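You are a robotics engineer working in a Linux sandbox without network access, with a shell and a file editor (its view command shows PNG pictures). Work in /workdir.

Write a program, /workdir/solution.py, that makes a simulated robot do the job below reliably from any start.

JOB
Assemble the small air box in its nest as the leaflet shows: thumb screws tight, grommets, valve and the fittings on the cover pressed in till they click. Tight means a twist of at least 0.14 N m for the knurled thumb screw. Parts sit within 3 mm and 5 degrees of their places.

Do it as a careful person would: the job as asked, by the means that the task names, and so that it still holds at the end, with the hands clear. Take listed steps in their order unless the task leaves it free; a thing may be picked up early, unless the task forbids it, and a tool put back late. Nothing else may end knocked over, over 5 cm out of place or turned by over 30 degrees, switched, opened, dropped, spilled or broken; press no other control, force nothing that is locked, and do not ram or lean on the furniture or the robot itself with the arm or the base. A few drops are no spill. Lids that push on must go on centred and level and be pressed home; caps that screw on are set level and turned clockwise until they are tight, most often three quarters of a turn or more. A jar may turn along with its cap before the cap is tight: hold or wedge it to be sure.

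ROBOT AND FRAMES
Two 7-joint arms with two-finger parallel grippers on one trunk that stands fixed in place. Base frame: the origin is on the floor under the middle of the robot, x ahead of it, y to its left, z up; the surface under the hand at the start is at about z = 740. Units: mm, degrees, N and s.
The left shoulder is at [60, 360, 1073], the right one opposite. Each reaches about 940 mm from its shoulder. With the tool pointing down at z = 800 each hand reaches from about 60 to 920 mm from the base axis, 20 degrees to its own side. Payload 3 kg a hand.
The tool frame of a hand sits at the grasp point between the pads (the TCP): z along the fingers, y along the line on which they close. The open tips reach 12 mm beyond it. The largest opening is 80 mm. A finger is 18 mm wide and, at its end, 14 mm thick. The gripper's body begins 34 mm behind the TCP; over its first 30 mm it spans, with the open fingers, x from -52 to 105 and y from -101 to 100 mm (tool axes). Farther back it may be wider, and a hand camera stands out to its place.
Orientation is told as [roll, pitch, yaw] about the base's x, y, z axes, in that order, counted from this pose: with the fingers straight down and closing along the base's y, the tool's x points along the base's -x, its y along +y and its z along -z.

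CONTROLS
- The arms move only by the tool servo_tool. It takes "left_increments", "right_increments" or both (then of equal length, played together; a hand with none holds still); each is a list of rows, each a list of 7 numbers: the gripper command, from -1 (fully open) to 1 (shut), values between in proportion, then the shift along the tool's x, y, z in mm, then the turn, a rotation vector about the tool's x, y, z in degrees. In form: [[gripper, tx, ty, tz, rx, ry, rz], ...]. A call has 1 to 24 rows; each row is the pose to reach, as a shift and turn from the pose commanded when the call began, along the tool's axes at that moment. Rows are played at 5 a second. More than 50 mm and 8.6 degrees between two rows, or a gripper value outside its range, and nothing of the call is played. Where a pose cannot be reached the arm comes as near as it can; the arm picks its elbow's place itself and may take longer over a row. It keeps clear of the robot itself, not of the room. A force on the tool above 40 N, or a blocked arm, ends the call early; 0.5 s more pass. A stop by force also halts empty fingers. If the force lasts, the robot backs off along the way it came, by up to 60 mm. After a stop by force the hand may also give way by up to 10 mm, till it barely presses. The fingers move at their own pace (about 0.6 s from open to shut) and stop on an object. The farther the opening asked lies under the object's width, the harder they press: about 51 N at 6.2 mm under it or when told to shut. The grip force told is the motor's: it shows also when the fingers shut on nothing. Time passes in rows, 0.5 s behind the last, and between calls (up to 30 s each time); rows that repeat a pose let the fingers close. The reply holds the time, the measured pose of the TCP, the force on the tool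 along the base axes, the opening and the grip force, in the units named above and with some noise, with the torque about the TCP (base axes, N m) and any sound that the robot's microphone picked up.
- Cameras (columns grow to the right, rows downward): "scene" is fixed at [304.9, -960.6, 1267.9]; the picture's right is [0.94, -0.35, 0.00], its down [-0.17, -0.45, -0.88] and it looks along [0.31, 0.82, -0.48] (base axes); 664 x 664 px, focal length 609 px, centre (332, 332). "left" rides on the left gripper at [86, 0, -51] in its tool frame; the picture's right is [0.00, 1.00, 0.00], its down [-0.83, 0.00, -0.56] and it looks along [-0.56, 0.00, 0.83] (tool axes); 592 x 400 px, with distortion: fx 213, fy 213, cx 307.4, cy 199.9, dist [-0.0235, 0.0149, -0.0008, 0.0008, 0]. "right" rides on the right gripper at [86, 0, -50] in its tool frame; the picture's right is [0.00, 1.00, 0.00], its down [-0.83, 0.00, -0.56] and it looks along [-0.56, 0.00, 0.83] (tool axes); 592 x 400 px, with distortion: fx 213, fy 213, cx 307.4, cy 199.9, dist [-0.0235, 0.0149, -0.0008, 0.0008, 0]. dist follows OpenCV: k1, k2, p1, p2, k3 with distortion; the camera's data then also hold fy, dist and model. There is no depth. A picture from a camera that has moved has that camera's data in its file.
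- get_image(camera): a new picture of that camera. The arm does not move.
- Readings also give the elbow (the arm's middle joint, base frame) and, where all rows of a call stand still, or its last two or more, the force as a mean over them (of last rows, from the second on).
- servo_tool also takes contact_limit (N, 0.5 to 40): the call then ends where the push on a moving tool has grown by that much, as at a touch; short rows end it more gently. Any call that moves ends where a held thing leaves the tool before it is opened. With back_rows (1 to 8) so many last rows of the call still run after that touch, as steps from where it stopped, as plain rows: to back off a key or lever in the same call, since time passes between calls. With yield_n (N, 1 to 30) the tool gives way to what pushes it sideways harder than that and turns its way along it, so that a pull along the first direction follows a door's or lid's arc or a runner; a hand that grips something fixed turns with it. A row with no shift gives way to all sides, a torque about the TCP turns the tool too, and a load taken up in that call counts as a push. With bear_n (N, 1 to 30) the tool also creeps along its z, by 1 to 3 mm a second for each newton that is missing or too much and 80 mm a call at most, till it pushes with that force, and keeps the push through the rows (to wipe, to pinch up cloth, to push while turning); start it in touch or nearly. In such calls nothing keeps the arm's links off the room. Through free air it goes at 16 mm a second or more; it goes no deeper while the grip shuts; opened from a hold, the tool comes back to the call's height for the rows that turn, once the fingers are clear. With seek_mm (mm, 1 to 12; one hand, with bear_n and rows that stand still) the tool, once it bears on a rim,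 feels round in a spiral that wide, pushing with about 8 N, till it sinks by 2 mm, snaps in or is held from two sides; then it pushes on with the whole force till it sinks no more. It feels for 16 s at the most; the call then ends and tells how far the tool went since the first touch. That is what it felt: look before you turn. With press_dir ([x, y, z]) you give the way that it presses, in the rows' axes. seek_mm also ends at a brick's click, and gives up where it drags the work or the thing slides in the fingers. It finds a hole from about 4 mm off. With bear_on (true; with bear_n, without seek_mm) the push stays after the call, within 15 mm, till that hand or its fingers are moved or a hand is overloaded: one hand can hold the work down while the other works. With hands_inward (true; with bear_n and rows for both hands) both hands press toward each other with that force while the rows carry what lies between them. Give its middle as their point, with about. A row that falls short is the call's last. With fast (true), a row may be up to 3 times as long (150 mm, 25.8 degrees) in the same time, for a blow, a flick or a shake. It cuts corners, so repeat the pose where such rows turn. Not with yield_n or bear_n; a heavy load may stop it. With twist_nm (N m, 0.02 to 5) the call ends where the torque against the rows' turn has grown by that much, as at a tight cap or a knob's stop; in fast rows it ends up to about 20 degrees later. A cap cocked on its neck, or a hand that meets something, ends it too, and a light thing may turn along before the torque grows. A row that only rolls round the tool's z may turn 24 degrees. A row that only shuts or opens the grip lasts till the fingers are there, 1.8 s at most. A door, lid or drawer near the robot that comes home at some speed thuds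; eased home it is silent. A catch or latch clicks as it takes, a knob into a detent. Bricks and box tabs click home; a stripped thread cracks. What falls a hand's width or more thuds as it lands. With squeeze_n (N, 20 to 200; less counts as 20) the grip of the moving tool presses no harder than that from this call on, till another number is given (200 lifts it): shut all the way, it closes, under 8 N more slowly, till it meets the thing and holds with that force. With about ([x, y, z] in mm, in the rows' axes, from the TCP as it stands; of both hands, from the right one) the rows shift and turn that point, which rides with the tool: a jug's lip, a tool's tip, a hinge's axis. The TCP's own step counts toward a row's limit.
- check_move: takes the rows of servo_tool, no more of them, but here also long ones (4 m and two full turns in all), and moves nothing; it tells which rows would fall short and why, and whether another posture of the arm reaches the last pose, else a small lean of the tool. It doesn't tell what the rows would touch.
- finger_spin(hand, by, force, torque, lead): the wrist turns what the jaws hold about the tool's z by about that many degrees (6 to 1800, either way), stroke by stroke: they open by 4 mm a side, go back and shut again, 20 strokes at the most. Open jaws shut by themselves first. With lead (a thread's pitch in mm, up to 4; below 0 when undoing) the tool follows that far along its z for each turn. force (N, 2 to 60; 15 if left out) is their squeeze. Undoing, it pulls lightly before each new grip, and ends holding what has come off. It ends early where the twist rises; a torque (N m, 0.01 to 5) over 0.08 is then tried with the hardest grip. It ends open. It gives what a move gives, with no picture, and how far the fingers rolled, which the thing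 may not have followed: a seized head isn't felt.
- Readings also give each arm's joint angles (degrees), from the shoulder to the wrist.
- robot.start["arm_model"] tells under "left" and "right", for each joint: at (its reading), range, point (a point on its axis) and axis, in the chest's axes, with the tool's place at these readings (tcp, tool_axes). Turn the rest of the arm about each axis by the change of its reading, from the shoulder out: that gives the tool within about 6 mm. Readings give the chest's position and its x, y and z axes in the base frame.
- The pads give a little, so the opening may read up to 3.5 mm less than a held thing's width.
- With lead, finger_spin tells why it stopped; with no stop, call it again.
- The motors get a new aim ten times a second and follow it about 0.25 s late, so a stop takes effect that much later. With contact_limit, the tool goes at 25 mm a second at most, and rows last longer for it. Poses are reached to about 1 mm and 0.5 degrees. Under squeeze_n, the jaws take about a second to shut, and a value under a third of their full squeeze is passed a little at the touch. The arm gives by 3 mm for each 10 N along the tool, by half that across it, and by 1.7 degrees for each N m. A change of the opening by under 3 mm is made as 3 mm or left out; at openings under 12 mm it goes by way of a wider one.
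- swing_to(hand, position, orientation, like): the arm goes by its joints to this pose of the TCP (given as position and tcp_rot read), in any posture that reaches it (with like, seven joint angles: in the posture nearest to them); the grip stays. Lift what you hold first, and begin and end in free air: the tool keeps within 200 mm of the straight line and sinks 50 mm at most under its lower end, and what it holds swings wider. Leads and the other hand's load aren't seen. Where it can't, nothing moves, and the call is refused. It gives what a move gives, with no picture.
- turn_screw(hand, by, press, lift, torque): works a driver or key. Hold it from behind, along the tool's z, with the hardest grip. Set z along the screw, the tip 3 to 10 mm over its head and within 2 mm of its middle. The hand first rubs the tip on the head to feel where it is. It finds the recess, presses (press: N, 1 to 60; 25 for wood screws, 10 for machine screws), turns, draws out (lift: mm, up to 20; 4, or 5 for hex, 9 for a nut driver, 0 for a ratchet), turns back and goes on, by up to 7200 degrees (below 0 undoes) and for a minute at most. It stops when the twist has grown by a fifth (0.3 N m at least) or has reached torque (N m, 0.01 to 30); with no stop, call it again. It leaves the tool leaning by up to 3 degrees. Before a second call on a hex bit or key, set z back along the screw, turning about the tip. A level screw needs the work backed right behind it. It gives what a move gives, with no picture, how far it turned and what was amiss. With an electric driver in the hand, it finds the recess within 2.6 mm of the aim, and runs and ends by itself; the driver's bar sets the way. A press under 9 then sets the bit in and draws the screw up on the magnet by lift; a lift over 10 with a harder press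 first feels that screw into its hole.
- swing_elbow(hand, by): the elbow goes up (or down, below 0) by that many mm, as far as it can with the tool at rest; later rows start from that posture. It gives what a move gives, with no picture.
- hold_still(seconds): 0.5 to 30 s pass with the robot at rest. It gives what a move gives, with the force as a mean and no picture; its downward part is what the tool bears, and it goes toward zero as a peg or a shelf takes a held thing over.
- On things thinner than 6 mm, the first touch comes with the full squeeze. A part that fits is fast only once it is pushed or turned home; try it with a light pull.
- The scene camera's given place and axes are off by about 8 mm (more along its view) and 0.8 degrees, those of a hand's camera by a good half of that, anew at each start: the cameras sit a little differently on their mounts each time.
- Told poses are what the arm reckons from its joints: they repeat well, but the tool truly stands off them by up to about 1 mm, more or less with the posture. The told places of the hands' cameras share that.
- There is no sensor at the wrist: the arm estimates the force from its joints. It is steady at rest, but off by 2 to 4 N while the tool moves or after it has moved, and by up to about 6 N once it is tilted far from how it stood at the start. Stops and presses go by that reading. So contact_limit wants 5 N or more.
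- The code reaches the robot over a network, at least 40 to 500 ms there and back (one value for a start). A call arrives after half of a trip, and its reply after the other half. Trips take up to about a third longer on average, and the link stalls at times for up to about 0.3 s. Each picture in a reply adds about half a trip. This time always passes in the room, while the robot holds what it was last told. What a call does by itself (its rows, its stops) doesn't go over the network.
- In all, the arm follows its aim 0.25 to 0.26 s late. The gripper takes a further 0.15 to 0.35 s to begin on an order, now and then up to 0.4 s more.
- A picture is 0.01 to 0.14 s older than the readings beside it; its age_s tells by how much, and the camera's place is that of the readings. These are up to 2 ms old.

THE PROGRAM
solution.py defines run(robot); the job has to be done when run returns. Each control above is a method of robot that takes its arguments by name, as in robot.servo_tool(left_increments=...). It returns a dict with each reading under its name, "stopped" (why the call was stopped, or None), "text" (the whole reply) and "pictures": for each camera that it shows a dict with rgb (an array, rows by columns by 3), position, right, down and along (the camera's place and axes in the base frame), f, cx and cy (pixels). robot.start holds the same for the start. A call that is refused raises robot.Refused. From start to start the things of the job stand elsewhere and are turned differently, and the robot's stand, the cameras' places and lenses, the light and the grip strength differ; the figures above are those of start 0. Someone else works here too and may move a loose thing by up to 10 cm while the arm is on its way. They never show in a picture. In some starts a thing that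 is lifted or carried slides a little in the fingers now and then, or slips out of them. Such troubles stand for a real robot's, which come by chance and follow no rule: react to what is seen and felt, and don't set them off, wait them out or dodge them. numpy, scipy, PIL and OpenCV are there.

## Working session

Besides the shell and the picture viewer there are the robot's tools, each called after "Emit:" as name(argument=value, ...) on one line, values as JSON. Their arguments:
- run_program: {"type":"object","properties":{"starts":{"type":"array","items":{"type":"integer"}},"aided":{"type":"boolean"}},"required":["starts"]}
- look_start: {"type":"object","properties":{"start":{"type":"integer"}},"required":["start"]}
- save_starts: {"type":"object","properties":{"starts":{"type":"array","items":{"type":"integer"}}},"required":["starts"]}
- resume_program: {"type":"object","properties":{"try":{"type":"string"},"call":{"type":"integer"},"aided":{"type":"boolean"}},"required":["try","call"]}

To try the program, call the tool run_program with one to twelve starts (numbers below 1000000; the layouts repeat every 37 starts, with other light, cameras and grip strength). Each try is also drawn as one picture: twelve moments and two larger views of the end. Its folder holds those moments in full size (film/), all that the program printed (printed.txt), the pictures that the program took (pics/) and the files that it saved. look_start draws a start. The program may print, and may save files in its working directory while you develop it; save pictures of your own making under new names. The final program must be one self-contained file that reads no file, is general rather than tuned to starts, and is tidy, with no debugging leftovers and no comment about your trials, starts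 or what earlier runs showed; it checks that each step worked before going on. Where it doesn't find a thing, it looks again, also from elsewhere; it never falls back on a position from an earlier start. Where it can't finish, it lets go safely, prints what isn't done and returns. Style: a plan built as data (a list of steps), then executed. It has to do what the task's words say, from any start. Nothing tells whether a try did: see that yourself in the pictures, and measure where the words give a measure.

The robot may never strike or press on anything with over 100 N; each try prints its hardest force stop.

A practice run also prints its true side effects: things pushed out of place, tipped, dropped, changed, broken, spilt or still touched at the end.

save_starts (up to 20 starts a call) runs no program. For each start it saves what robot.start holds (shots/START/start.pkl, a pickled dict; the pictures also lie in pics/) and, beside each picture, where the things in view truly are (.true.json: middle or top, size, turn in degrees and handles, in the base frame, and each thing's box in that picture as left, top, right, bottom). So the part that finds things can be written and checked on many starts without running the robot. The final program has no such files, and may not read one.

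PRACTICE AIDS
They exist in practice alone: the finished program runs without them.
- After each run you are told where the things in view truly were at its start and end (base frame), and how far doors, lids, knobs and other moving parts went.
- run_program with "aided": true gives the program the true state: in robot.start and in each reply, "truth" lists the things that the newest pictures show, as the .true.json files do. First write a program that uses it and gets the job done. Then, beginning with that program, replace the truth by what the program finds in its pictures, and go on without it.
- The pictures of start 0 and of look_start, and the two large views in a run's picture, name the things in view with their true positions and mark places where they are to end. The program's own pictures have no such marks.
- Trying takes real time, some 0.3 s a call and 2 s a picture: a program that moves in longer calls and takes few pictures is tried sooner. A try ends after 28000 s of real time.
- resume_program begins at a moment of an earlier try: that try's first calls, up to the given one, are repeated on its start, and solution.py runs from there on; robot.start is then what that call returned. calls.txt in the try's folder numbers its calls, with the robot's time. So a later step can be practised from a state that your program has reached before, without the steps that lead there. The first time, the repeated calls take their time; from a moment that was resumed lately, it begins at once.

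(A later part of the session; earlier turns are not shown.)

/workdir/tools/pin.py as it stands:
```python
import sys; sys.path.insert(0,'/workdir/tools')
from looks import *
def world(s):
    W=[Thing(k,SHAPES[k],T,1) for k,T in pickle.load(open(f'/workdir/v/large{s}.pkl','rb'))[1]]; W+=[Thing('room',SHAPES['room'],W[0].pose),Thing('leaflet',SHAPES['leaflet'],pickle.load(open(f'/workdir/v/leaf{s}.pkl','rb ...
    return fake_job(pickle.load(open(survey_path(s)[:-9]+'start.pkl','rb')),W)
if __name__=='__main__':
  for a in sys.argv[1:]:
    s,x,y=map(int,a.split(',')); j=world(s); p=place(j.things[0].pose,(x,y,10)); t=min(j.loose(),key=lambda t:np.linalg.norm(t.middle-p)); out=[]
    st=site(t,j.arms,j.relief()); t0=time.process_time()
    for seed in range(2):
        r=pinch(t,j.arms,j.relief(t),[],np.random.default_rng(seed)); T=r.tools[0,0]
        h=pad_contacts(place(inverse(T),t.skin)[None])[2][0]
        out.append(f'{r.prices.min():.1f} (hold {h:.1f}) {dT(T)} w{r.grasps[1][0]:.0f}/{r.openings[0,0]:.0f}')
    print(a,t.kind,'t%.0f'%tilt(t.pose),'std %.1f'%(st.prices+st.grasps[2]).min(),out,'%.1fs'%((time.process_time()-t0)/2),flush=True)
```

```bash
cd /workdir; head -260 src/70_job.py
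```

```text
# -------------------------------------------------------------------- the job

@dataclass(frozen=True, eq=False)
class Seat:
    """Where a part goes, in the frame of its base. Heights count from there."""
    kind: str
    base: str
    pose: np.ndarray
    entry: float            # the height at which the part meets the rim of its place
    let_go: float           # the height at which the jaws may open
    push: float = 0         # the force with which it is pushed home
    rest: float = 0         # for parts that click in: the height at which they lie before that


def ring(radius, *angles):
    return [radius * turn(Z, a + b) @ X for a in angles for b in (0, 180)]


SCREW_HEAD = 21.3
# The offsets from its aim at which a part is tried in its place, in rounds with a new look before each.
PECKS = ([0 * X] + ring(1.1, 0, 60, 120), [0 * X] + ring(1.9, 30, 90, 150), ring(0.7, 90) + ring(2.2, 0, 60, 120))


class Job(Bench):
    """Picks parts up and fits them."""

    def __init__(self, robot, wanted):
        super().__init__(robot, wanted)
        self.done, self.pressed, self.tries, self.random = set(), set(), Counter(), np.random.default_rng(0)
        self.sore, self.faults = [], Counter()      # tool poses that have failed, and how often each seat or thing has

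    def seated(self, seat, above=0.0):
        return Thing(seat.kind, SHAPES[seat.kind], raised(self.the(seat.base).pose @ seat.pose, above))

    def target(self, seat, arms, choice=None):
        end = site(self.seated(seat, seat.let_go), arms, self.relief(), self.sore, choice)
        end.seat = seat
        return end

    def table_sites(self, kind, arms, choice=None, as_it_is=None):
        """Sites on the bare table where a part can be set down."""
        (x, y), relief = self.the("housing").pose[:2, 3], self.relief()
        wide, count = (600, 4) if HANDLING[kind].large else (450, 2)
        return [site(thing, arms, relief, self.sore, choice, HANDLING[kind].rights, price)
                for spot in free_spots(kind, self.arms, relief, (x - 240, x + 100, y - wide, y + wide), count)
                for thing, price in resting(kind, spot, as_it_is)]

    def stops(self, kind):
        """Pairs of sites for setting a part down and taking it up again: on the table, or in a free hole of the trays."""
        relief = self.relief()
        stops = [(down, site(down.thing, self.arms, relief, self.sore)) for down in self.table_sites(kind, self.arms)]
        for hole, yaw in itertools.product(HANDLING[kind].holes, range(0, 360, 30)):
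            seat = Seat(kind, "nest", flat(*hole, yaw), 8, 2)
            thing = self.seated(seat)
            if relief.at(thing.middle, 26) < thing.pose[2, 3] + seat.entry + 2:
                stop = site(thing, self.arms, relief, self.sore)
                stop.seat = seat
                stops.append((stop, stop))
        return stops

    def way(self, thing, seat, toll=2.0):
        """The moves that take a part to its seat. Without a seat, or from a tight spot, the one that takes it into the open."""
        start, lying = [site(thing, self.arms, self.relief(), self.sore)], thing.pose[:3, :3]
        ends = [self.target(seat, self.arms)] if seat else self.table_sites(thing.kind, self.arms)
        way = cheapest_way(start, ends)
        if seat and not (way and way[0].price < 3 + toll):
            way = cheapest_way(start, ends, self.stops(thing.kind), toll)
        if tilt(thing.pose) > 150 and thing.kind in ("bush", "screw"):      # it stands on its head, and is let go so that it topples
            lying = turn(X, 118)
            way = way or cheapest_way(start, self.table_sites(thing.kind, self.arms, None, lying))
        effort = way[0].effort if way else np.inf
        if effort > 5.5 and not HANDLING[thing.kind].large:
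            tight = pinch(thing, self.arms, self.relief(thing), self.sore, self.random)
            if tight.prices.min() + 2.5 < effort:
                return cheapest_way([tight], self.table_sites(thing.kind, self.arms, tight.grasps, lying)) or way
        return way

    def choose(self, seat):
        """The part that is easiest to take to a seat, and an arm for it."""
        def price(move):
            thing = move.start.thing
            return min(move.price, move.start.prices.min() + 6, 99) - 3 * thing.score + 5 * self.caged(thing)

        relief, end = self.relief(), self.target(seat, self.arms)
        move = min((Move(site(thing, self.arms, relief, self.sore), end) for thing in self.loose(seat.kind)), key=price)
        return move.start.thing, self.arms[move.arm] if move.price < np.inf else self.nearer_arm(move.start.thing.middle)

    def find(self, seat):
        """The part for a seat, seen from close by. One in doubt is taken only if the whole bench shows no better."""
        for _ in range(2):
            for _ in itertools.chain([None], self.search(seat.kind)):
                while self.loose(seat.kind):
                    thing, arm = self.choose(seat)
                    if self.examine(arm, thing) and not self.uncage(thing):
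                        return thing
            self.refuted.clear()
            self.obscure.add(seat.kind)
        raise DeadEnd(f"no {seat.kind} is to be seen")

    def grip(self, arm, kind, width):
        """Closes the jaws on a part, on a hard one by stages so as not to jolt it. False if it isn't about that wide."""
        handling = HANDLING[kind]
        for opening in () if handling.squash else (width + 3.2, width - 0.2):
            if 12 < opening < arm.asked - 3:
                arm.jaws(opening, squeeze_n=handling.squeeze)
        for _ in range(1 + bool(handling.squash)):
            arm.jaws(handling.squash * width, squeeze_n=handling.squeeze)
        return arm.grip_force > 3.5 and arm.opening < width + 2.5 and (handling.squash or arm.opening > width - 4.5)

    def take(self, move):
        """Grips a part and lifts it."""
        arm, thing = self.arms[move.arm], move.start.thing
        self.travel(arm, raised(move.take, 35), move.opening)
        seen = fit(thing, [arm.look()], self.beside(thing), (5, 3, 2, 1.5), SLIDING, thing)
        self.sore.append(move.take)
        if seen.score < 0.15:
            self.faults[thing] += 1
            if self.faults[thing] > 1:
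                self.refute(thing)
            raise Setback(f"the {thing.kind} is not where it was")
        tool = shifted(move.take, 0.75 * (seen.middle - thing.middle))
        arm.settle(raised(tool, 28))
        if arm.feel(tool) > 2:
            raise Setback(f"the hand met something on its way to the {thing.kind}")
        as_planned = self.grip(arm, thing.kind, move.width)
        if not (as_planned or move.start.pinched and arm.opening > 3 and arm.grip_force > 3.5):
            arm.jaws(move.opening)
            raise Setback(f"the jaws did not close on the {thing.kind} as planned")
        self.things.remove(thing)
        arm.held = thing.at(shifted(inverse(move.grasp), (tool - arm.pose)[2, 3] * arm.pose[2, :3]))
        arm.width, arm.gripped = move.width if as_planned else arm.opening + 1, arm.opening
        self.heard -= CLICKS
        arm.move(raised(arm.pose, 35), speed=70)
        self.check_load(arm, arm.look())
        self.sore.pop()
        return arm

    def check_load(self, arm, view):
        """Measures how the held part lies between the jaws."""
        held = arm.held
        slides = [held.pose] + [shifted(held.pose, d * way) for d in (-3, 3, 7) for way in (Z, -arm.pose[2, :3])] \
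            + [twisted(held.pose, turn(Y, a), 7 * Z) for a in (-14, 14)]
        squashes = [1] + [(arm.opening + 1) / arm.width] * bool(8 < arm.opening < arm.width - 2.5)
        fits = [fit(held.at(T), [view.from_tool(squash)], (), (4, 3, 2, 1.5), IN_JAWS, held.at(T))
                for T in slides for squash in squashes]
        best = max(fits, key=lambda t: t.score * (1.2 if t in fits[:len(squashes)] else 1))
        if not arm.holding or arm.gripped < 3 and best.score < 0.2:
            raise Lost(f"the {held.kind} is not in the hand")
        arm.held = best if best.score > 0.2 else held

    @staticmethod
    def grasp(arm):
        """The choice of grasps of a loaded hand: the one it has, and dearer ones close to it for borderline cases."""
        near = [np.eye(4)] + [twisted(frame(-1.2 * Z), turn(Y, lean), 8 * Z) for lean in (0, -4, 4)]
        return inverse(arm.held.pose) @ near, np.full(4, arm.width), np.array([0, 12, 13, 13])

    def release(self, arm, opening):
        thing, arm.held = arm.held.at(arm.pose @ arm.held.pose), None
        self.things.append(thing)
        arm.jaws(opening)
        arm.move(raised(arm.pose, 25), speed=70)
        return thing

    def set_down(self, arm, end=None):
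        """Sets the held part on the table: at a planned site if that will do, else at the easiest."""
        kind, choice = arm.held.kind, self.grasp(arm)
        sites = [site(end.thing, [arm], self.relief(), self.sore, choice, HANDLING[kind].rights)] if end else []
        if not sites or sites[0].prices.min() > 8:
            sites += self.table_sites(kind, [arm], choice, (arm.pose @ arm.held.pose)[:3, :3])
        best = min((Move(s, s) for s in sites), key=lambda move: move.price, default=None)
        if not best or best.price == np.inf:
            raise Setback(f"there is no place for the {kind}")
        self.sore.append(best.give)
        self.travel(arm, raised(best.give, 14))
        arm.feel(raised(best.give, -2))
        self.sore.pop()
        return self.release(arm, best.opening)

    def insert(self, arm, seat, base=None):
        """Puts the held part into its place and lets it go. The base is looked at from there, unless it is given."""
        known, hover, hidden = self.the(seat.base), seat.entry + 14, bool(base)
        target = self.target(seat, [arm], self.grasp(arm))
        move = Move(target, target)
        if move.price == np.inf:
            raise Setback(f"the {seat.kind} can't be fitted with this grasp")
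        base, home = base or known, inverse(known.pose) @ raised(move.give, -seat.let_go) @ inverse(move.grasp)
        shallow = seat.rest > seat.entry - 4        # its height doesn't tell whether it is in: that has to be felt for

        def tool(above, aside=0 * X):
            return shifted(base.pose @ home @ inverse(arm.held.pose), above * Z + turn(Z, heading(move.give)) @ aside)

        def high():
            return arm.pose[2, 3] - tool(0)[2, 3]

        def sinks(**options):
            touch = high()
            arm.bear(18, 4, **options)
            return high() < min(touch - 1.5, seat.entry + 1)

        def goes_in(aside):
            arm.settle(tool(high(), aside))
            arm.feel(tool(seat.let_go - 1.5, aside), 6 if seat.kind in LARGE else 11)
            if high() < seat.let_go + 2 or shallow and (sinks() or sinks(seek_mm=3)):
                if seat.kind == "screw":        # it draws the cover into line with the housing
                    off = ((self.the("housing").pose - known.pose) @ seat.pose)[:3, 3] * (1, 1, 0)
                    arm.settle(shifted(tool(high(), aside), off))
                    known.pose = shifted(known.pose, off)
                return True
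            arm.move(raised(arm.pose, max(seat.entry + 3 - high(), 3)))
            return False

        self.travel(arm, tool(hover))
        for pecks in PECKS:
            for _ in range(3):
                view = arm.look()
                self.check_load(arm, view)
                base = base if hidden else self.sighted(known, [view])
                miss = gap(arm.pose, tool(hover))
                arm.settle(tool(hover))
                if miss[0] < 1.5 and miss[1] < 2:
                    break
            arm.feel(tool(seat.entry + 3))
            if any(map(goes_in, [0 * X] if shallow else pecks)) and not (seat.kind == "screw" and self.has_slid(arm)):
                return self.release(arm, move.opening)
            arm.move(raised(arm.pose, hover - high()), speed=70)
        self.sore.append(tool(seat.let_go))
        raise Setback(f"the {seat.kind} does not go in")

    def has_slid(self, arm):
        """Whether the held part has given way between the jaws."""
        before = arm.held
        self.check_load(arm, arm.look())
        moved = gap(before.pose, arm.held.pose)[0] > 3.5 or angle(before.pose[:3, 2], arm.held.pose[:3, 2]) > 8
        return moved and arm.held.score > 0.35

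    def locate(self, thing, seat):
        """Looks how a part lies on its base. False if it is off its seat."""
        arm = next((arm for arm in self.arms if not arm.parked), self.nearer_arm(thing.middle))
        views = self.look_round(arm, thing.skin[::len(thing.skin) // 30], (140, 180, 230), 3, self.relief(thing))
        base, seen = self.the(seat.base), fit(thing, views, self.beside(thing))
        if seen.score < 0.2:
            raise Setback(f"the {thing.kind} is not in its place")
        thing.pose = base.pose @ inverse(self.sighted(base, views).pose) @ seen.pose
        if not self.lies_in(thing, seat):
            return False
        thing.pose = flat(*thing.pose[:2, 3], self.seated(seat).pose[2, 3], heading(thing.pose))
        return True

    def locate_base(self, seat):
        self.locate(*next((thing, its) for its, thing in self.fitted.items() if its.kind == seat.base))

    def lies_in(self, thing, seat):
        """Whether a part lies in a seat, if not yet pressed home."""
        symmetry, offset = HANDLING[seat.kind].symmetry, inverse(self.seated(seat).pose) @ thing.pose
        offset[2, 3] -= np.clip(offset[2, 3], 0, seat.rest)
        distance, turned = min((gap(flat(0, 0, 0, k * 360 / symmetry), offset) for k in range(symmetry)), key=lambda g: g[1])
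        return distance < 2 and (tilt(offset) < 8 if symmetry > 2 else turned < (1.5 if thing.shape.radius > 50 else 4))

    def set_aside(self, thing):
```

```bash
cd /workdir; tail -n +261 src/70_job.py; cat src/80_run.py; cat exp/debug.py
```

```text
        if self.examine(self.nearer_arm(thing.middle), thing):
            self.carry(thing, None)

    def riders(self, thing):
        """The small loose parts that lie within a thing's outline."""
        outline = cv2.convexHull(thing.skin[:, :2].astype("f4"))
        return [t for t in self.loose() if t.kind in SMALL and max(cv2.pointPolygonTest(outline, tuple(p[:2]), True) for p in t.skin[::5]) > 1]

    def caged(self, thing):
        """Whether a part lies low in a cell of the grid, where the fingers can hardly get at it."""
        return tilt(thing.pose) > 15 and thing.skin[:, 2].min() < TABLE + 4 and any(thing in self.riders(t) for t in self.loose("grid"))

    def uncage(self, thing):
        """Frees a caged part by lifting the grid away. False if it isn't caged, or if that can't be done."""
        if not self.caged(thing) or self.faults["grid"] > 2 or not self.way(self.the("grid"), None):
            return False
        self.faults["grid"] += 1
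        grid = self.the("grid")
        for rider in self.riders(grid):
            if not self.caged(rider):
                self.set_aside(rider)
        self.set_aside(grid)
        return True

    def clear_off(self, thing):
        for rider in self.riders(thing):
            self.set_aside(rider)

    def make_room(self, thing):
        """Sets aside the nearest loose thing that may be in the way of the hand."""
        def distance(other):
            return np.linalg.norm(other.skin - thing.middle, axis=1).min()

        for other in sorted((t for t in self.loose() if t is not thing and distance(t) < 110), key=distance):
            if self.way(other, None):
                return self.set_aside(other)

    def carry(self, thing, seat):
        """Takes a part to its seat, by way of the table if one grasp won't do, and gives it as it lies then."""
        for toll in range(2, 14, 2):
            way = self.way(thing, seat, toll)
            if not way:
                if seat:
                    self.make_room(thing)
                raise Setback(f"there was no way to grip the {thing.kind}")
            arm, end = self.arms[way[0].arm], way[0].end
            if seat and end.seat is seat:
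                base = None
                if seat.kind in LARGE:      # it will hide its base, so that is looked at first
                    self.travel(arm, raised(way[0].give, 60), 80)
                    base = self.sighted(self.the(seat.base), [arm.look()])
                return self.insert(self.take(way[0]), seat, base)
            thing = self.insert(self.take(way[0]), end.seat) if end.seat else self.set_down(self.take(way[0]), end)
            if not self.examine(self.arms[way[len(way) > 1].arm], thing) and seat:
                raise Setback(f"the {thing.kind} is not where it was set down")
            if not seat:
                return thing
        raise Setback(f"the {thing.kind} does not come to lie as needed")

    def fit_part(self, seat):
        """Finds a part and puts it in its place. One that lies there already is left, unless that has been tried."""
        thing = next((t for t in self.loose(seat.kind) if self.faults[seat] < 2 and self.lies_in(t, seat)), None)
        if not thing:
            self.clear_off(self.seated(seat))
            thing = self.find(seat)
            if thing.kind in LARGE:
                self.clear_off(thing)
            thing = self.carry(thing, seat)
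        if not seat.push and seat.kind != "screw" and not self.locate(thing, seat):     # the others are checked by touch
            raise Setback(f"the {seat.kind} does not lie true")
        self.fitted[seat] = thing

    def unfit(self, arm, seat, why):
        """Takes note that a part is not in its place after all, and that the one under it has to be checked."""
        self.faults[seat] += 1
        self.pressed.discard(seat)
        self.done -= {step for step in self.done if step.seat is seat
                      or step.action is Job.press and np.allclose(step.seat.pose[:2, 3], seat.pose[:2, 3])}
        self.examine(arm, self.fitted.pop(seat))
        return Setback(why)

    def inspect(self, seat):
        """Looks whether a part is still in its seat."""
        thing, relief = self.fitted[seat], self.relief(self.fitted[seat])
        arm, top = self.nearer_arm(thing.middle), thing.skin[thing.skin[:, 2] > thing.skin[:, 2].max() - 7]
        views = self.look_round(arm, top[::len(top) // 30], (125, 155, 195), 2, relief)
        seen = judged(fit(thing, views, self.beside(thing), (4, 3, 2, 1.5), LEVEL), views, self.beside(thing), relief)
        if seen.score < 0.12 or gap(seen.pose, thing.pose)[0] > 4:
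            raise self.unfit(arm, seat, f"the {seat.kind} has left its place")

    def stance(self, tools, opening, thing):
        """The best arm and the best of some tool poses for working on a thing; no pose if there is no room."""
        relief, prices = self.relief(thing), []
        for arm in self.arms:
            postures, room = arm.chain.solve(np.concatenate([tools, [arm.pose]]))
            prices.append(abs(postures[:-1] - postures[-1]).max(1) / 300 + 3 * (arm is not self.nearer_arm(thing.middle))
                          + np.where(room[:-1] > 0, 5 * (1 - room[:-1] / 40).clip(0) ** 2, np.inf))
        prices += relief.crowding(tools, BODY, BODY_GRADES) + relief.crowding(tools, finger_points(opening), FINGER_GRADES) \
            + angle(tools[:, :3, 2], -Z) / 4
        arm, k = np.unravel_index(np.argmin(prices), prices.shape)
        return self.arms[arm], tools[k] if prices[arm, k] < np.inf else None

    def press(self, seat):
        """Pushes a part home with the shut fingertips, harder and harder till it has clicked."""
        thing, home = self.fitted[seat], self.seated(seat)
        top = place(home.pose, (0, 0, thing.shape.skin[:, 2].max()))
        arm, tool = self.stance(fingertips(top, (0, -12, 12, -24, 24)), 0, thing)
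        if tool is None or self.relief(thing).at(top) > top[2]:     # it was pressed before, and has since been built over
            return
        self.travel(arm, raised(tool, seat.entry + 5), 0)
        high = arm.feel(raised(tool, -4)) - 4
        if -3 < high < seat.rest + 3:
            arm.bear(seat.push, 8)
            for pace in (1, 2.5, 4.5) if seat.rest else ():
                if not (self.heard & CLICKS or seat.rest > 3 and seat in self.pressed) or arm.pose[2, 3] - tool[2, 3] > 3:
                    arm.bear(15)
                    arm.play([raised(arm.pose, -depth) for depth in np.arange(pace, 16, pace)])
                    arm.bear(8)
            high = arm.pose[2, 3] - tool[2, 3]
        arm.move(raised(tool, 25), speed=70)
        leeway = 3.5 if seat.rest and self.heard & CLICKS else 2.4
        self.heard -= CLICKS
        if abs(high) > leeway:
            raise self.unfit(arm, seat, f"the {seat.kind} does not sit as deep as it should")
        thing.pose = home.pose
        self.pressed.add(seat)

    def grip_screw(self, screw):
        """Closes the jaws on the head of a screw. Gives the arm, and whether they have it."""
        arm, head = self.stance(fingertips(place(screw.pose, (0, 0, 43.5 - TIP)), [0]), 32, screw)
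        if head is None:
            raise Setback("there is no room for the hand at a screw")
        self.travel(arm, raised(head, 25), 32)
        nest = self.the("nest")     # aiming by the nest, the jaws draw the box to the middle of its play
        head = shifted(head, 0.7 * (place(self.sighted(nest, [arm.look()]).pose @ inverse(nest.pose), screw.middle) - screw.middle) * (1, 1, 0))
        arm.settle(raised(head, 18))
        if arm.feel(head) < 3:
            arm.settle(head)
            if self.grip(arm, "screw", SCREW_HEAD):
                return arm, True
        arm.jaws(32)
        return arm, False

    def start_screw(self, seat):
        """Spins a screw half way in, so that the cover can still give to the others."""
        screw = self.fitted[seat]
        screw.pose = raised(self.the("housing").pose @ COVER.pose @ seat.pose, -0.5)
        arm, gripped = self.grip_screw(screw)
        if not gripped:
            raise self.unfit(arm, seat, "a screw does not stand in its hole")
        roll = arm.joints[6]
        arm.spin(900)
        arm.jaws(32)
        arm.roll_to(roll)
        screw.pose = raised(screw.pose, -2)

    def tighten(self, seat):
        """Spins a screw down onto the cover, and gives it a last turn with the hardest grip."""
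        screw = self.fitted[seat]
        arm, gripped = self.grip_screw(screw)
        roll = arm.joints[6]
        if not (gripped and any(arm.spin(1800) for _ in range(4))):
            arm.jaws(32)
            arm.roll_to(roll)
            raise Setback("a screw does not draw down")
        screw.pose[2, 3] = self.seated(seat, -5.5).pose[2, 3]
        for _ in range(6):
            arm.jaws(32)
            arm.roll_to(roll)
            self.grip(arm, "screw", SCREW_HEAD)
            arm.jaws(0, squeeze_n=200)
            arm.play([arm.pose @ flat(0, 0, 0, a) for a in range(3, 46, 3)], twist_nm=0.3)
            if "torque" in arm.trouble:
                arm.play([arm.pose @ flat(0, 0, 0, a) for a in range(3, 19, 3)])
                return arm.jaws(32)
        arm.jaws(32)
        raise Setback("a screw does not get tight")

    def hands_clear(self):
        for arm in self.arms:
            self.park(arm)

    def lay_down(self, arm):
        """Gets rid of a load: on a free spot if it can, else where the hand is."""
        for _ in range(3):
            try:
                arm.play(between(arm.pose, raised(arm.pose, 20), 14))
                self.check_load(arm, arm.look())
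                return self.set_down(arm)
            except Setback as setback:
                if isinstance(setback, Lost) or not arm.held:
                    return
        arm.feel(raised(arm.pose, TABLE - arm.pose[2, 3]))
        self.release(arm, arm.opening + 12)

    def recover(self):
        """After a setback: hands up, and what they hold back on the table. What they have lost is looked for at once."""
        for arm in self.arms:
            load = arm.held
            if load:
                self.lay_down(arm)
            if arm.pose[2, 3] < TABLE + 160:
                arm.play(between(arm.pose, raised(arm.pose, 30), 14))
            if arm.held:
                self.last_seen[load.kind], arm.held = place(arm.pose, load.middle), None
                self.refuted.clear()
                next(self.search(load.kind))

    def review(self):
        """Looks over the whole bench again."""
        self.take_stock(self.look_over(self.whole, 225, 40, self.arms), self.whole)

# ------------------------------------------------------------------- the plan

@dataclass(frozen=True, eq=False)
class Step:
    action: object
    seat: Seat = None

    def __str__(self):
        return self.action.__name__.replace("_", " ") + (f" ({self.seat.kind})" if self.seat else "")


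def steps(seats, *actions):
    return [Step(action, seat) for seat in seats for action in actions]


GROMMETS = [Seat("grommet", "housing", flat(*ear, 17), entry=7.8, let_go=3, push=30, rest=1.5) for ear in EARS]
BUSHES = [Seat("bush", "housing", flat(*ear, 18.5), entry=16.9, let_go=7, push=30) for ear in EARS]
BAFFLE = Seat("baffle", "housing", flat(-18, 0, 11), entry=22.3, let_go=1)
VALVE = Seat("valve", "housing", flat(*VALVE_BOSS, 12), entry=7.3, let_go=1, push=30, rest=5.1)
GRID = Seat("grid", "housing", flat(0, 0, 33.7), entry=28.3, let_go=1)
FILTER = Seat("filter", "housing", flat(0, 0, 44), entry=18, let_go=1)
COVER = Seat("cover", "housing", flat(0, 0, 63.1), entry=4.5, let_go=0.5)
SCREWS = [Seat("screw", "cover", flat(*LUGS[k], -0.6), entry=10.6, let_go=5.5) for k in (0, 3, 1, 2)]
FITTINGS = [Seat("bung", "cover", flat(*BUNG_BOSS, 24), entry=7.5, let_go=2, push=30, rest=5.6),
            Seat("elbow", "cover", flat(*ELBOW_BOSS, 24, 180), entry=7.5, let_go=2, push=30, rest=5.6),
            Seat("sensor", "cover", flat(*SENSOR_BOSS, 25.1, -90), entry=6.6, let_go=2, push=30, rest=4.5),
            Seat("straightener", "cover", flat(*TUBE, 43.9), entry=13.7, let_go=2, push=8),
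            Seat("cap", "cover", flat(*TUBE, 48.1), entry=9.5, let_go=2, push=30, rest=1.3)]

PLAN = [
    Step(Job.survey),
    *steps(GROMMETS + BUSHES, Job.fit_part, Job.press),
    *steps([BAFFLE], Job.fit_part),
    *steps(BUSHES, Job.inspect),
    *steps([VALVE], Job.fit_part, Job.press),
    *steps(BUSHES, Job.inspect),
    *steps([GRID, FILTER, COVER], Job.fit_part),
    *steps(SCREWS, Job.locate_base, Job.fit_part, Job.start_screw),
    *steps(SCREWS, Job.tighten),
    *steps(FITTINGS, Job.fit_part, Job.press),
    *steps(BUSHES, Job.inspect),
    Step(Job.hands_clear),
]
ATTEMPTS = 10


def attempt(job, step):
    """Carries out a step, or else recovers from the setback. After a pop, all that was pressed in is pressed again."""
    troubles = (Setback, job.arms[0].robot.Refused)
    try:
        step.action(job, *[step.seat] * bool(step.seat))
        job.done.add(step)
    except troubles as setback:
        print(f"{step}: {setback}")
        job.tries[step] += ATTEMPTS if isinstance(setback, DeadEnd) else 1
        with contextlib.suppress(*troubles):
            job.recover()
            if job.tries[step] in (3, 6) and step.action is Job.fit_part:
                job.review()
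    if "pop" in job.heard and job.faults["pop"] < ATTEMPTS:
        job.heard.clear()
        job.faults["pop"] += 1
        job.done -= {other for other in job.done if other.action is Job.press}


def run(robot):
    job = Job(robot, Counter(step.seat.kind for step in PLAN if step.action is Job.fit_part))
    while (to_do := [step for step in PLAN if step not in job.done]) and job.tries[to_do[0]] < ATTEMPTS:
        attempt(job, to_do[0])
    if to_do:
        attempt(job, PLAN[-1])
        print("Not done:", ", ".join(str(step) for step in PLAN if step not in job.done))
    else:
        print("The air box is assembled.")

# ======================= development only =======================
import pickle,time,os,resource,sys
np.set_printoptions(precision=1,suppress=True,linewidth=200)
SEIS=os.path.exists('/workdir/SEIS')
CAP=4500
LOG=open('log.txt','w'); ST=dict(call=0,job=None,views=[],step=-1)
def log(*a):
    j=ST['job']; t=max(x.reply['t'] for x in j.arms) if j else 0
    print(f'[{ST["call"]} {t:.0f}s]',*a,file=LOG,flush=True)
class Counting:
    def __init__(s,r): s.r=r; s.start=r.start; s.Refused=r.Refused
    def __getattr__(s,n):
        def f(**k):
            ST['call']+=1; r=getattr(s.r,n)(**k)
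            if n.startswith('swing'): log('     ',n)
            if r.get('heard'): log('     heard',r['heard'])
            if r.get('stopped') and 'changed by as much' not in r['stopped']: log('     stopped:',r['stopped'][:200])
            for key in r:
                if 'out of reach' in key and n!='swing_elbow': log('     ',key,r[key],r.get(key.split()[0]+'_joint angles'))
            for side in ('left','right'):
                q=r.get(side+'_joint angles')
                if q is not None and (abs(q[2])>90)!=ST.get(side,False): ST[side]=abs(q[2])>90; log('      posture',side,q)
            return r
        return f
def loc(p): return place(inverse(ST['job'].the('housing').pose),p)
def dT(T):
    R=T[:3,:3]; l=angle(R[:,2],-Z); return f"{'u' if R[2,0]>0 else 'd'}{l:.0f}"+(f"r{abs(angle(R[:,1],Z)-90):.0f}" if abs(R[2,1])>.1 else '')+f"y{heading(T@frame(R=DOWN)):.0f}"
def dt(t): return f'{t.kind}{t.middle} t{tilt(t.pose):.0f} s{t.score:.2f}'
def wrap(cls,name,before=None,after=None):
    f=getattr(cls,name)
    @functools.wraps(f)
    def g(*a,**k):
        c=before(*a,**k) if before else None
        r=f(*a,**k)
        if after: after(c,r,*a,**k)
        return r
    setattr(cls,name,g)
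def _look(c,v,arm):
    j=ST['job']; v.call=ST['call']
    ST['views'].append(dict(call=ST['call'],side=arm.side,tool=arm.told,opening=arm.opening,mount=(arm.rig.mount,arm.rig.offset),who=sys._getframe(2).f_code.co_name,
        things=[(t.kind,t.pose.astype('f4')) for t in j.things],held=arm.held and (arm.held.kind,arm.held.pose)))
    with open('looks.pkl','ab') as f: pickle.dump(ST['views'].pop(),f)
wrap(Arm,'look',after=_look)
wrap(Arm,'feel',after=lambda c,r,arm,T,*a:log(f'    feel {r:.1f} z{arm.pose[2,3]:.1f} xy{(arm.pose-T)[:2,3]}','touch' if arm.trouble else ''))
wrap(Arm,'bear',lambda arm,*a,**k:arm.pose,lambda c,r,arm,*a,**k:log(f'    bear{a[:2]}{k or ""} d{(arm.pose-c)[:3,3]} z{arm.pose[2,3]:.1f} F{arm.force}'))
wrap(Arm,'read',after=lambda c,r,arm,rep:(setattr(arm,'force',np.array(rep[arm.side+'_force'])),'fingers rolled' in rep and log('    spin',rep['fingers rolled'],f'z{arm.pose[2,3]:.1f}','other',rep[('left' if arm.side=='right' else 'right')+'_force'])))
wrap(Bench,'take_stock',lambda j,*a:list(j.things),lambda c,r,j,v,*a:log(f'  stock({len(v)} views):',*[dt(t) for t in j.things if t not in c],'| missing',[k for k in j.wanted if j.missing(k)]))
wrap(Bench,'look_over',lambda j,box,*a:log('  look over',np.round(box)))
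wrap(Bench,'measured',after=lambda c,r,j,t,v:log('  measured',dt(r),'local',loc(r.middle),'moved %.1f %.0f'%(np.linalg.norm(r.middle-t.middle),angle(r.pose[:3,2],t.pose[:3,2])),f'(was s{t.score:.2f})'))
wrap(Bench,'examine',after=lambda c,r,j,arm,t:r or log('  REFUTED',dt(t)))
wrap(Bench,'sighted',after=lambda c,r,j,t,v:(t.kind in('housing','cover','nest') or len(v)==1) and log(f'    sighted {t.kind} {(r.pose-t.pose)[:3,3]} {heading(r.pose)-heading(t.pose):.1f} s{r.score:.2f} n{len(v)}' if r is not t else f'    sighted {t.kind} FAILED'))
wrap(Job,'way',after=lambda c,r,j,*a:log('  way',r and ' > '.join(f'{"LR"[m.arm]}{"*"*m.start.pinched} w{m.width:.0f}/{m.opening:.0f} {dT(m.take)}-{dT(m.give)} t{tilt(m.end.thing.pose):.0f}{"H"*bool(m.end.seat)} ({m.effort:.1f}/{m.price:.1f})' for m in r)))
wrap(Job,'check_load',lambda j,arm,v:arm.held,lambda c,r,j,arm,v:log(f'    load {arm.held.middle-c.middle} {rotvec(arm.held.pose[:3,:3]@c.pose[:3,:3].T)}',f's{arm.held.score:.2f}' if arm.held is not c else 'NOFIT',f'w{arm.opening} gf{arm.grip_force}'))
wrap(Job,'grip',after=lambda c,r,j,arm,k,w:log(f'    grip {bool(r)} w{arm.opening}/{w:.1f} gf{arm.grip_force}'))
wrap(Job,'insert',lambda j,arm,s,b=None:log('  insert'))
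wrap(Job,'set_down',lambda j,*a:log('  set_down'))
wrap(Job,'release',after=lambda c,r,j,*a:log('  released at',loc(r.pose[:3,3]),'tilt %.1f'%tilt(r.pose)))
wrap(Job,'lies_in',after=lambda c,r,j,t,s:sys._getframe(2).f_code.co_name=='locate' and log('  seat',t.kind,(inverse(j.seated(s).pose)@t.pose)[:3,3],'tilt %.1f yaw %.2f'%(tilt(t.pose),(heading(inverse(j.seated(s).pose)@t.pose)+90)%180-90)))
wrap(Job,'has_slid',after=lambda c,r,j,a:r and log('  SLID'))
wrap(Job,'uncage',lambda j,t:j.caged(t) and log('  CAGED'))
wrap(Job,'stance',after=lambda c,r,j,*a:log('  stance',r[0].side,r[1] is not None and dT(r[1])))
def _play(c,r,arm,poses,*a,**k):
    if sys._getframe(2).f_code.co_name=='tighten': log(f'    turn {heading(c)-heading(arm.pose):.0f} tz{-arm.torque[2]:.2f} gf{arm.grip_force}')
wrap(Arm,'play',lambda arm,*a,**k:arm.pose,_play)
wrap(Arm,'jaws',after=lambda c,r,arm,o,**k:sys._getframe(2).f_code.co_name=='tighten' and log(f'    jaws {o} tz{-arm.torque[2]:.2f}'))
def seis(tag):
    if not ST.get('aided'): return
    p=ST['job'].arms[0].robot.get_image(camera='scene'); t=p['truth']; t=t['things'] if isinstance(t,dict) else t
    ST['job'].heard|={w for w in CLICKS|{'pop'} if w in str(p.get('heard'))}
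    H=ST['job'].the('housing').pose
    f=lambda n,g:' '.join(g(x,place(inverse(H),np.array(x['centre'],float))) for x in sorted(t,key=lambda x:x['centre']) if n in x['name'] and np.linalg.norm((np.array(x['centre'])-H[:3,3])[:2])<135)
    log('      truth',tag,'bu',f('bush',lambda x,p:f"z{x['centre'][2]:.0f}y{x['yaw']:.0f}"),'gr',f('grommet',lambda x,p:f"{x['centre'][2]:.0f}"),'sc',f('screw',lambda x,p:"%.0f,%.0f,%.0f"%tuple(x['centre'])+f"t{x.get('tilt')}"),'co',f('cover',lambda x,p:"%.0f,%.0f,%.0f"%tuple(x['centre'])),'ho',f('housing',lambda x,p:"%.0f,%.0f"%tuple(x['centre'][:2])))
if True:
    wrap(Job,'grip_screw',after=lambda *a:seis('grip')); wrap(Arm,'spin',after=lambda *a:seis('spin'))
    wrap(Job,'insert',after=lambda *a:seis('insert'))
_print=print
def print(*a,**k):
    if 'file' not in k: log('!!',*a)
    _print(*a,**k)
SEATS=list(dict.fromkeys(s.seat for s in PLAN if s.seat))
_judged=judged
def judged(*a):
    r=_judged(*a)
    if sys._getframe(1).f_code.co_name=='inspect': log('  inspected',dt(r),loc(r.pose[:3,3]))
    return r
def state(j):
    ix=j.things.index
    return dict(things=[(t.kind,t.pose,t.score) for t in j.things],seats=[(SEATS.index(s),ix(t),0) for s,t in j.fitted.items()],mounts=[(a.rig.mount,a.rig.offset) for a in j.arms],sore=j.sore,last=j.last_seen,call=ST['call'],start=ST['start'],done=[PLAN.index(s) for s in j.done],heard=[j.heard])
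def restore(j,d):
    j.things=[Thing(k,SHAPES[k],T,s) for k,T,s in d['things'] for k in [k.replace('trays','nest')]]; j.fitted={SEATS[s]:j.things[t] for s,t,a in d['seats']}; j.last_seen=d['last']; j.done={PLAN[m] for n in d['done'] for m in ([n] if n<14 or int(RESUME[0][:3])>42 else {14:[14,15,16,17],15:[18,19,20,21]}.get(n,[n+6]))}
    j.heard.update(*d['heard']); j.pressed={s.seat for s in j.done if s.action is Job.press}
    for a,m in zip(j.arms,d['mounts']): a.rig.mount,a.rig.offset=m
def run(robot):
    d=RESUME and pickle.load(open(f'/workdir/runs/{RESUME[0]}/state{RESUME[1]}.pkl','rb'))
    if d: robot.start={**d['start'],**robot.start}; ST['call']=d['call']
    ST['start']={k:v for k,v in robot.start.items() if k not in('pictures','truth')}
    job=Job(Counting(robot),Counter(s.seat.kind for s in PLAN if s.action is Job.fit_part)); ST['job']=job; tries=job.tries
    if d: restore(job,d)
    ST['aided']='truth' in robot.start or SEIS
    while (to_do:=[s for s in PLAN if s not in job.done]) and tries[to_do[0]]<ATTEMPTS:
        step=to_do[0]; n=PLAN.index(step)
        if n>=STOP or job.arms[0].reply['t']>CAP or job.arms[1].reply['t']>CAP or os.path.exists('stop') or os.path.exists('../stop'): break
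        if n and not os.path.exists(f'state{n}.pkl'): job.arms[0].play([job.arms[0].pose]); pickle.dump(state(job),open(f'state{n}.pkl','wb'))
        log(f'STEP {n} {step.action.__name__} {step.seat.kind if step.seat else ""} try {tries[step]+1} cpu {time.process_time():.0f}'); attempt(job,step)
        if n>1 and step.action not in (Job.inspect,Job.locate_base): seis('')
        if n==0: log('leaflet',[(loc(t.pose[:3,3]),round(t.score,2)) for t in job.things if t.kind=='leaflet'],'mounts',*[(a.rig.mount[:3,3],rotvec(a.rig.mount[:3,:3]),a.rig.offset) for a in job.arms])
    if to_do: attempt(job,PLAN[-1])
    print(f'FAILED at {n}' if to_do else 'DONE',f't={job.arms[1].reply["t"]:.0f} cpu={time.process_time():.0f} mem={resource.getrusage(0).ru_maxrss/1e3:.0f}')
```

```bash
cd /workdir; cat tools/L.sh tools/ed.py; for s in 150 153 155; do echo == $s; grep -n -A14 "STEP 13 fit_part baffle try 1" runs/052_start$s/log.txt | cut -c1-210; done
```

```text
L () 
{ 
    awk -v a=$2 -v b=$3 '{c=substr($1,2)+0; if(c>=a&&c<=b) print}' runs/$1/log.txt | grep -av swing_elbow | cut -c1-${4:-170}
}
import re
class Ed:
    def __init__(s,p): s.p='/workdir/'+p; s.s=open(s.p).read()
    def __enter__(s): return s
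    def __exit__(s,e,*a):
        if not e: open(s.p,'w').write(s.s)
    def sub(s,a,b):
        assert s.s.count(a)==1,(s.s.count(a),a); s.s=s.s.replace(a,b)
    def method(s,name,new):
        m=re.search(r'    def %s\(.*?(?=\n    def |\n    @|\n\n\S|\Z)'%name,s.s,re.S); assert m,name
        s.s=s.s[:m.start()]+new.lstrip('\n')+s.s[m.end():] if new else s.s[:m.start()]+s.s[m.end()+1:]
    def func(s,name,new):
        m=re.search(r'^def %s\(.*?\n(?=\n\n\S|\n?\Z)'%name,s.s,re.S|re.M); assert m,name
        s.s=s.s[:m.start()]+new.lstrip('\n')+s.s[m.end():] if new else s.s[:m.start()]+s.s[m.end()+2:]
== 150
191:[448 727s] STEP 13 fit_part baffle try 1 cpu 36
192-[456 742s]   measured baffle[ 904.  -225.7  751. ] t0 s0.51 local [276.4 343.7  11. ] moved 0.4 0 (was s0.60)
193-[456 742s]   way R* w13/31 u46r8y-154-u46r8y-87 t0 (3.9/4.7)
194-[458 748s]       swing_elbow
195-[466 769s]     feel 0.4 z767.0 xy[0.5 0. ] 
196-[469 774s]     grip True w11.3/13.3 gf23.1
197-[471 775s]     load [0. 0. 0.] [0. 0. 0.] NOFIT w11.3 gf23.2
198-[471 775s]   set_down
199-[475 788s]     feel 1.2 z766.6 xy[-0.3  0.3] 
200-[477 790s]   released at [ -50.6 -240.2   -0.8] tilt 0.0
201-[484 803s]   measured baffle[329.2 101.6 751. ] t0 s0.21 local [ -51.5 -230.8   11. ] moved 9.5 0 (was s0.51)
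202-[484 803s]   REFUTED baffle[319.8 100.7 750.2] t0 s0.51
203-[484 803s] !! fit part (baffle): the baffle is not where it was set down
204-[486 805s]       truth  bu z771y75 z771y-21 gr 766 766 sc  co  ho 
205-[486 805s] STEP 13 fit_part baffle try 2 cpu 41
--
687:[1934 3205s] STEP 13 fit_part baffle try 10 cpu 188
688-[1936 3207s]       swing_elbow
689-[1939 3210s]       swing_elbow
690-[1940 3211s]       swing_elbow
691-[1943 3216s]       swing_elbow
692-[1944 3218s]       swing_elbow
693-[1946 3223s]   measured baffle[778.    7.5 754.9] t10 s0.37 local [ 43.1 217.9  14.9] moved 1.7 0 (was s0.42)
694-[1953 3234s]       swing_elbow
695-[1956 3245s]   measured baffle[778.1   8.  754.7] t9 s0.42 local [ 42.6 218.   14.7] moved 1.2 1 (was s0.42)
696-[1956 3245s]   way L* w76/80 u25y172-u33y-11 t0 (5.1/6.0)
697-[1957 3245s]       swing_elbow
698-[1965 3269s]     feel 0.2 z773.4 xy[-0.6  0.3] 
699-[1967 3273s]     grip False w0.0/75.6 gf7.7
700-[1968 3275s] !! fit part (baffle): the jaws did not close on the baffle as planned
701-[1970 3276s]       truth  bu z771y75 z771y-21 gr 766 766 sc  co  ho 
== 153
172:[420 613s] STEP 13 fit_part baffle try 1 cpu 42
173-[422 614s]       swing_elbow
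174-[423 615s]       swing_elbow
175-[429 626s]   measured baffle[ 925.3 -330.   751. ] t0 s0.53 local [330.9 314.8  11. ] moved 0.4 0 (was s0.54)
176-[429 626s]   way R* w76/80 u32y-163-u32y18 t0 (4.0/6.3)
177-[431 631s]       swing_elbow
178-[437 640s]     feel 0.1 z761.0 xy[0.4 0.4] 
179-[439 645s]     grip False w7.8/75.5 gf34.3
180-[441 646s]     load [0. 0. 0.] [0. 0. 0.] NOFIT w7.8 gf34.5
181-[441 646s]   set_down
182-[441 646s] !! fit part (baffle): there is no place for the baffle
183-[443 648s]     load [0. 0. 0.] [0. 0. 0.] NOFIT w7.8 gf34.2
184-[443 648s]   set_down
185-[445 650s]     load [0. 0. 0.] [0. 0. 0.] NOFIT w7.8 gf33.8
186-[445 650s]   set_down
--
523:[1430 2130s] STEP 13 fit_part baffle try 10 cpu 171
524-[1436 2136s]       swing_elbow
525-[1438 2141s]   measured baffle[825.8  57.1 766.2] t8 s0.36 local [-56.3 215.8  26.2] moved 6.0 3 (was s0.32)
526-[1447 2158s]   measured baffle[825.9  56.5 770.1] t11 s0.44 local [-55.8 215.9  30.1] moved 3.0 2 (was s0.32)
527-[1447 2158s]   way L* w15/27 u22r21y-93-u22r21y-3 t11 (2.8/6.2)
528-[1448 2158s]       swing_elbow
529-[1454 2175s]     feel -0.6 z782.4 xy[-0.   0.2] 
530-[1457 2178s]     grip False w0.0/14.5 gf0.1
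531-[1458 2180s] !! fit part (baffle): the jaws did not close on the baffle as planned
532-[1460 2181s]       truth  bu z771y132 z771y14 z771y-65 gr 766 766 766 sc  co  ho 
533-[1462 2186s] !! FAILED at 13 t=2085 cpu=176 mem=326
== 155
218:[552 884s] STEP 13 fit_part baffle try 1 cpu 85
219-[560 903s]   measured baffle[ 673.6 -508.2  751. ] t0 s0.40 local [458.1 113.6  11. ] moved 0.5 0 (was s0.44)
220-[561 903s]       swing_elbow
221-[562 905s]       swing_elbow
222-[569 914s]       swing_elbow
223-[570 916s]       swing_elbow
224-[572 921s]   measured baffle[ 673.7 -508.4  751. ] t0 s0.37 local [458.3 113.6  11. ] moved 0.4 0 (was s0.44)
225-[572 921s]   REFUTED baffle[ 674.  -508.3  751. ] t0 s0.44
226-[572 921s]   look over [ 524.  824. -658. -358.]
227-[573 921s]       swing_elbow
228-[589 945s]   measured bung[ 711.7 -384.2  762.8] t0 s0.59 local [334.1 151.7  22.8] moved 0.6 0 (was s0.56)
229-[589 945s]   stock(8 views): | missing ['baffle', 'screw', 'cap']
230-[589 945s]   look over [ 450.  750. -680. -420.]
231-[590 945s]       swing_elbow
232-[591 952s]       swing_elbow
```

```bash
cd /workdir; cat tools/looks.py; sed -n 1,60p tools/plan.py; for d in runs/052_*; do grep -A4 "press bush" $d/log.txt | grep feel | awk '{printf "%s ", $4}'; done; echo
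```

```text
from dev import *
import json
def looks(run):
    d=sorted(glob.glob(f'/workdir/runs/{run}*'))[0]; out=[]
    with open(d+'/looks.pkl','rb') as f:
        while True:
            try: x=pickle.load(f)
            except EOFError: break
            x['dir']=d; out.append(x)
    P=sorted((p for p in glob.glob(d+'/pics/*.png') if re.search(r'/\d+_(left|right).png',p) and '/000_' not in p),key=lambda p:int(p.split('/')[-1].split('_')[0]))
    for x,p in zip(out,P[max(len(P)-len(out),0):] if len(P)>len(out)+1 else P): x['png']=p
    return out
def view_of(x,mount=None):
    p=x['png']; j=json.load(open(p[:-4]+'.json')); j['rgb']=cv2.imread(p)[...,::-1].copy()
    v=View(j,rig_of(x['mount']) if mount is None else mount,x['tool'],x['opening']); v.call=x['call']; v.who=x['who']; v.side=x['side']
    if 'told' in x: v.told=x['told']
    return v
def things_of(x): return [Thing(k,SHAPES[k],T.astype(float),1) for k,T in x['things'] for k in [k.replace('trays','nest')]]
def held_of(x): return x['held'] and Thing(x['held'][0],SHAPES[x['held'][0]],shifted(x['tool'],rig_of(x['mount']).offset)@x['held'][1])
def dT(T):
    R=T[:3,:3]; l=angle(R[:,2],-Z); return f"{'u' if R[2,0]>0 else 'd'}{l:.0f}"+(f"r{abs(angle(R[:,1],Z)-90):.0f}" if abs(R[2,1])>.1 else '')+f"y{heading(T@frame(R=DOWN)):.0f}"
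def dway(r): return r and ' > '.join(f'{"LR"[m.arm]}{"*"*m.start.pinched} w{m.width:.0f}/{m.opening:.0f} {dT(m.take)}-{dT(m.give)} t{tilt(m.end.thing.pose):.0f}{"H"*bool(m.end.seat)} ({m.effort:.1f}/{m.price:.1f})' for m in r)
def fake_job(start,things):
    j=Job(SimpleNamespace(start=start),Counter(s.seat.kind for s in PLAN if s.action is Job.fit_part)); j.things=things; return j
def job_at(run,call):
    x=[x for x in looks(run) if x['call']<=call][-1]; return fake_job(pickle.load(open(sorted(glob.glob(x['dir']+'/state*.pkl'))[0],'rb'))['start'],things_of(x))
def dsite(s):
    p=(s.prices+s.grasps[2]).min(0); out={}
    for k in np.argsort(p):
        if p[k]<np.inf: G=s.grasps[0][k]; out.setdefault((round(s.grasps[1][k]),round(np.degrees(np.arctan2(G[2,0],-G[2,2])))),round(p[k],1))
    return ' '.join(f'w{w}a{a}:{v}' for (w,a),v in sorted(out.items()))
from pin import *
import os
np.set_printoptions(precision=0)
for s in map(int,sys.argv[1:]):
    j=world(s); t0=time.process_time(); out=[]; H=j.things[0].pose
    j.search=lambda k:1/0
    def fh(arm,base,poses):
        t1=time.process_time(); f=j.foothold(arm,base,poses)
        return 'NOHOLD' if f is None else f'h{dT(f)}{place(inverse(H),f[:3,3])[:2]}'+(f' {time.process_time()-t1:.0f}s' if time.process_time()-t1>2 else '')
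    for step in PLAN[1:-1]:
        seat=step.seat
        if step.action is Job.start_screw and j.fitted.get(seat):
            t=j.fitted[seat]; heads=fingertips(place(t.pose,(0,0,43.5-TIP)),[0]); arm,head=j.stance(heads,32,t)
            r=fh(arm,j.the('cover'),np.concatenate([raised(heads,-6),raised(heads,25)]))
            if r=='NOHOLD' or s<2: out.append(f'screw {arm.side[0]} {r}')
        if step.action is Job.press and j.fitted.get(seat):
            t=j.fitted[seat]; arm,T=j.stance(fingertips(place(t.pose,(0,0,t.shape.skin[:,2].max())),(0,-12,12,-24,24)),0,t)
            if T is None or T[2,2]>-.99: out.append(f'press {seat.kind} {T is not None and dT(T)}')
        if step.action is not Job.fit_part: continue
        if not j.loose(seat.kind): out.append('none '+seat.kind); continue
        t,arm=j.choose(seat); tag=f'{seat.kind[:4]} {place(inverse(H),t.middle).round()} t{tilt(t.pose):.0f}: '; show=False
        if j.caged(t):
            g=j.the('grid')
            for r in j.riders(g):
                if not j.caged(r): w=j.way(r,None); tag+=f'[rider {r.kind} {w and w[0].price:.1f}]'; r.pose=w[0].end.thing.pose
            w=j.way(g,None); tag+=f'CAGED {dway(w)} ;; '; show=True
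            if w: g.pose=w[0].end.thing.pose
        for n in range(3):
            way=j.way(t,seat); tag+=str(dway(way))+' ;; '
            show|=not way or len(way)>2 or max(m.price for m in way)>8 or way[0].start.pinched
            if not way or way[-1].end.seat is seat: break
            t.pose=way[0].end.thing.pose
        if seat.steadied and way:
            r=fh(j.arms[way[-1].arm],j.the(seat.base),[raised(way[-1].give,a-seat.let_go) for a in np.linspace(0,seat.entry+34,4)]); tag+=r; show|=r=='NOHOLD' or s<2
        if show: out.append(tag if os.environ.get('V') or not way else seat.kind[:4]+' '+dway(way[-1:])[-24:]+' NOHOLD' if 'NOHOLD' in tag else 'CAGED None' if 'CAGED None' in tag else '')
        t.pose=j.seated(seat).pose; j.fitted[seat]=t
    for seat in BUSHES:
        t=j.fitted.get(seat)
        if t:
            arm,T=j.stance(fingertips(place(t.pose,(0,0,25)),(0,-12,12,-24,24)),0,t)
            if T is None or s<2: out.append(f'late bush {T is not None and dT(T)} {j.target(seat,j.arms).prices.min():.1f}')
    print(s,'%.0fs'%(time.process_time()-t0),' | '.join(o for o in out if o),flush=True)
4.0 4.0 3.8 0.9 3.8 3.8 4.0 4.6 4.3 3.9 4.0 4.1 3.9 4.0 4.0 4.0 3.6 4.0 4.0 3.6 3.9 3.7 3.8 3.9 4.0 3.8 3.8 0.9 3.9 
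```

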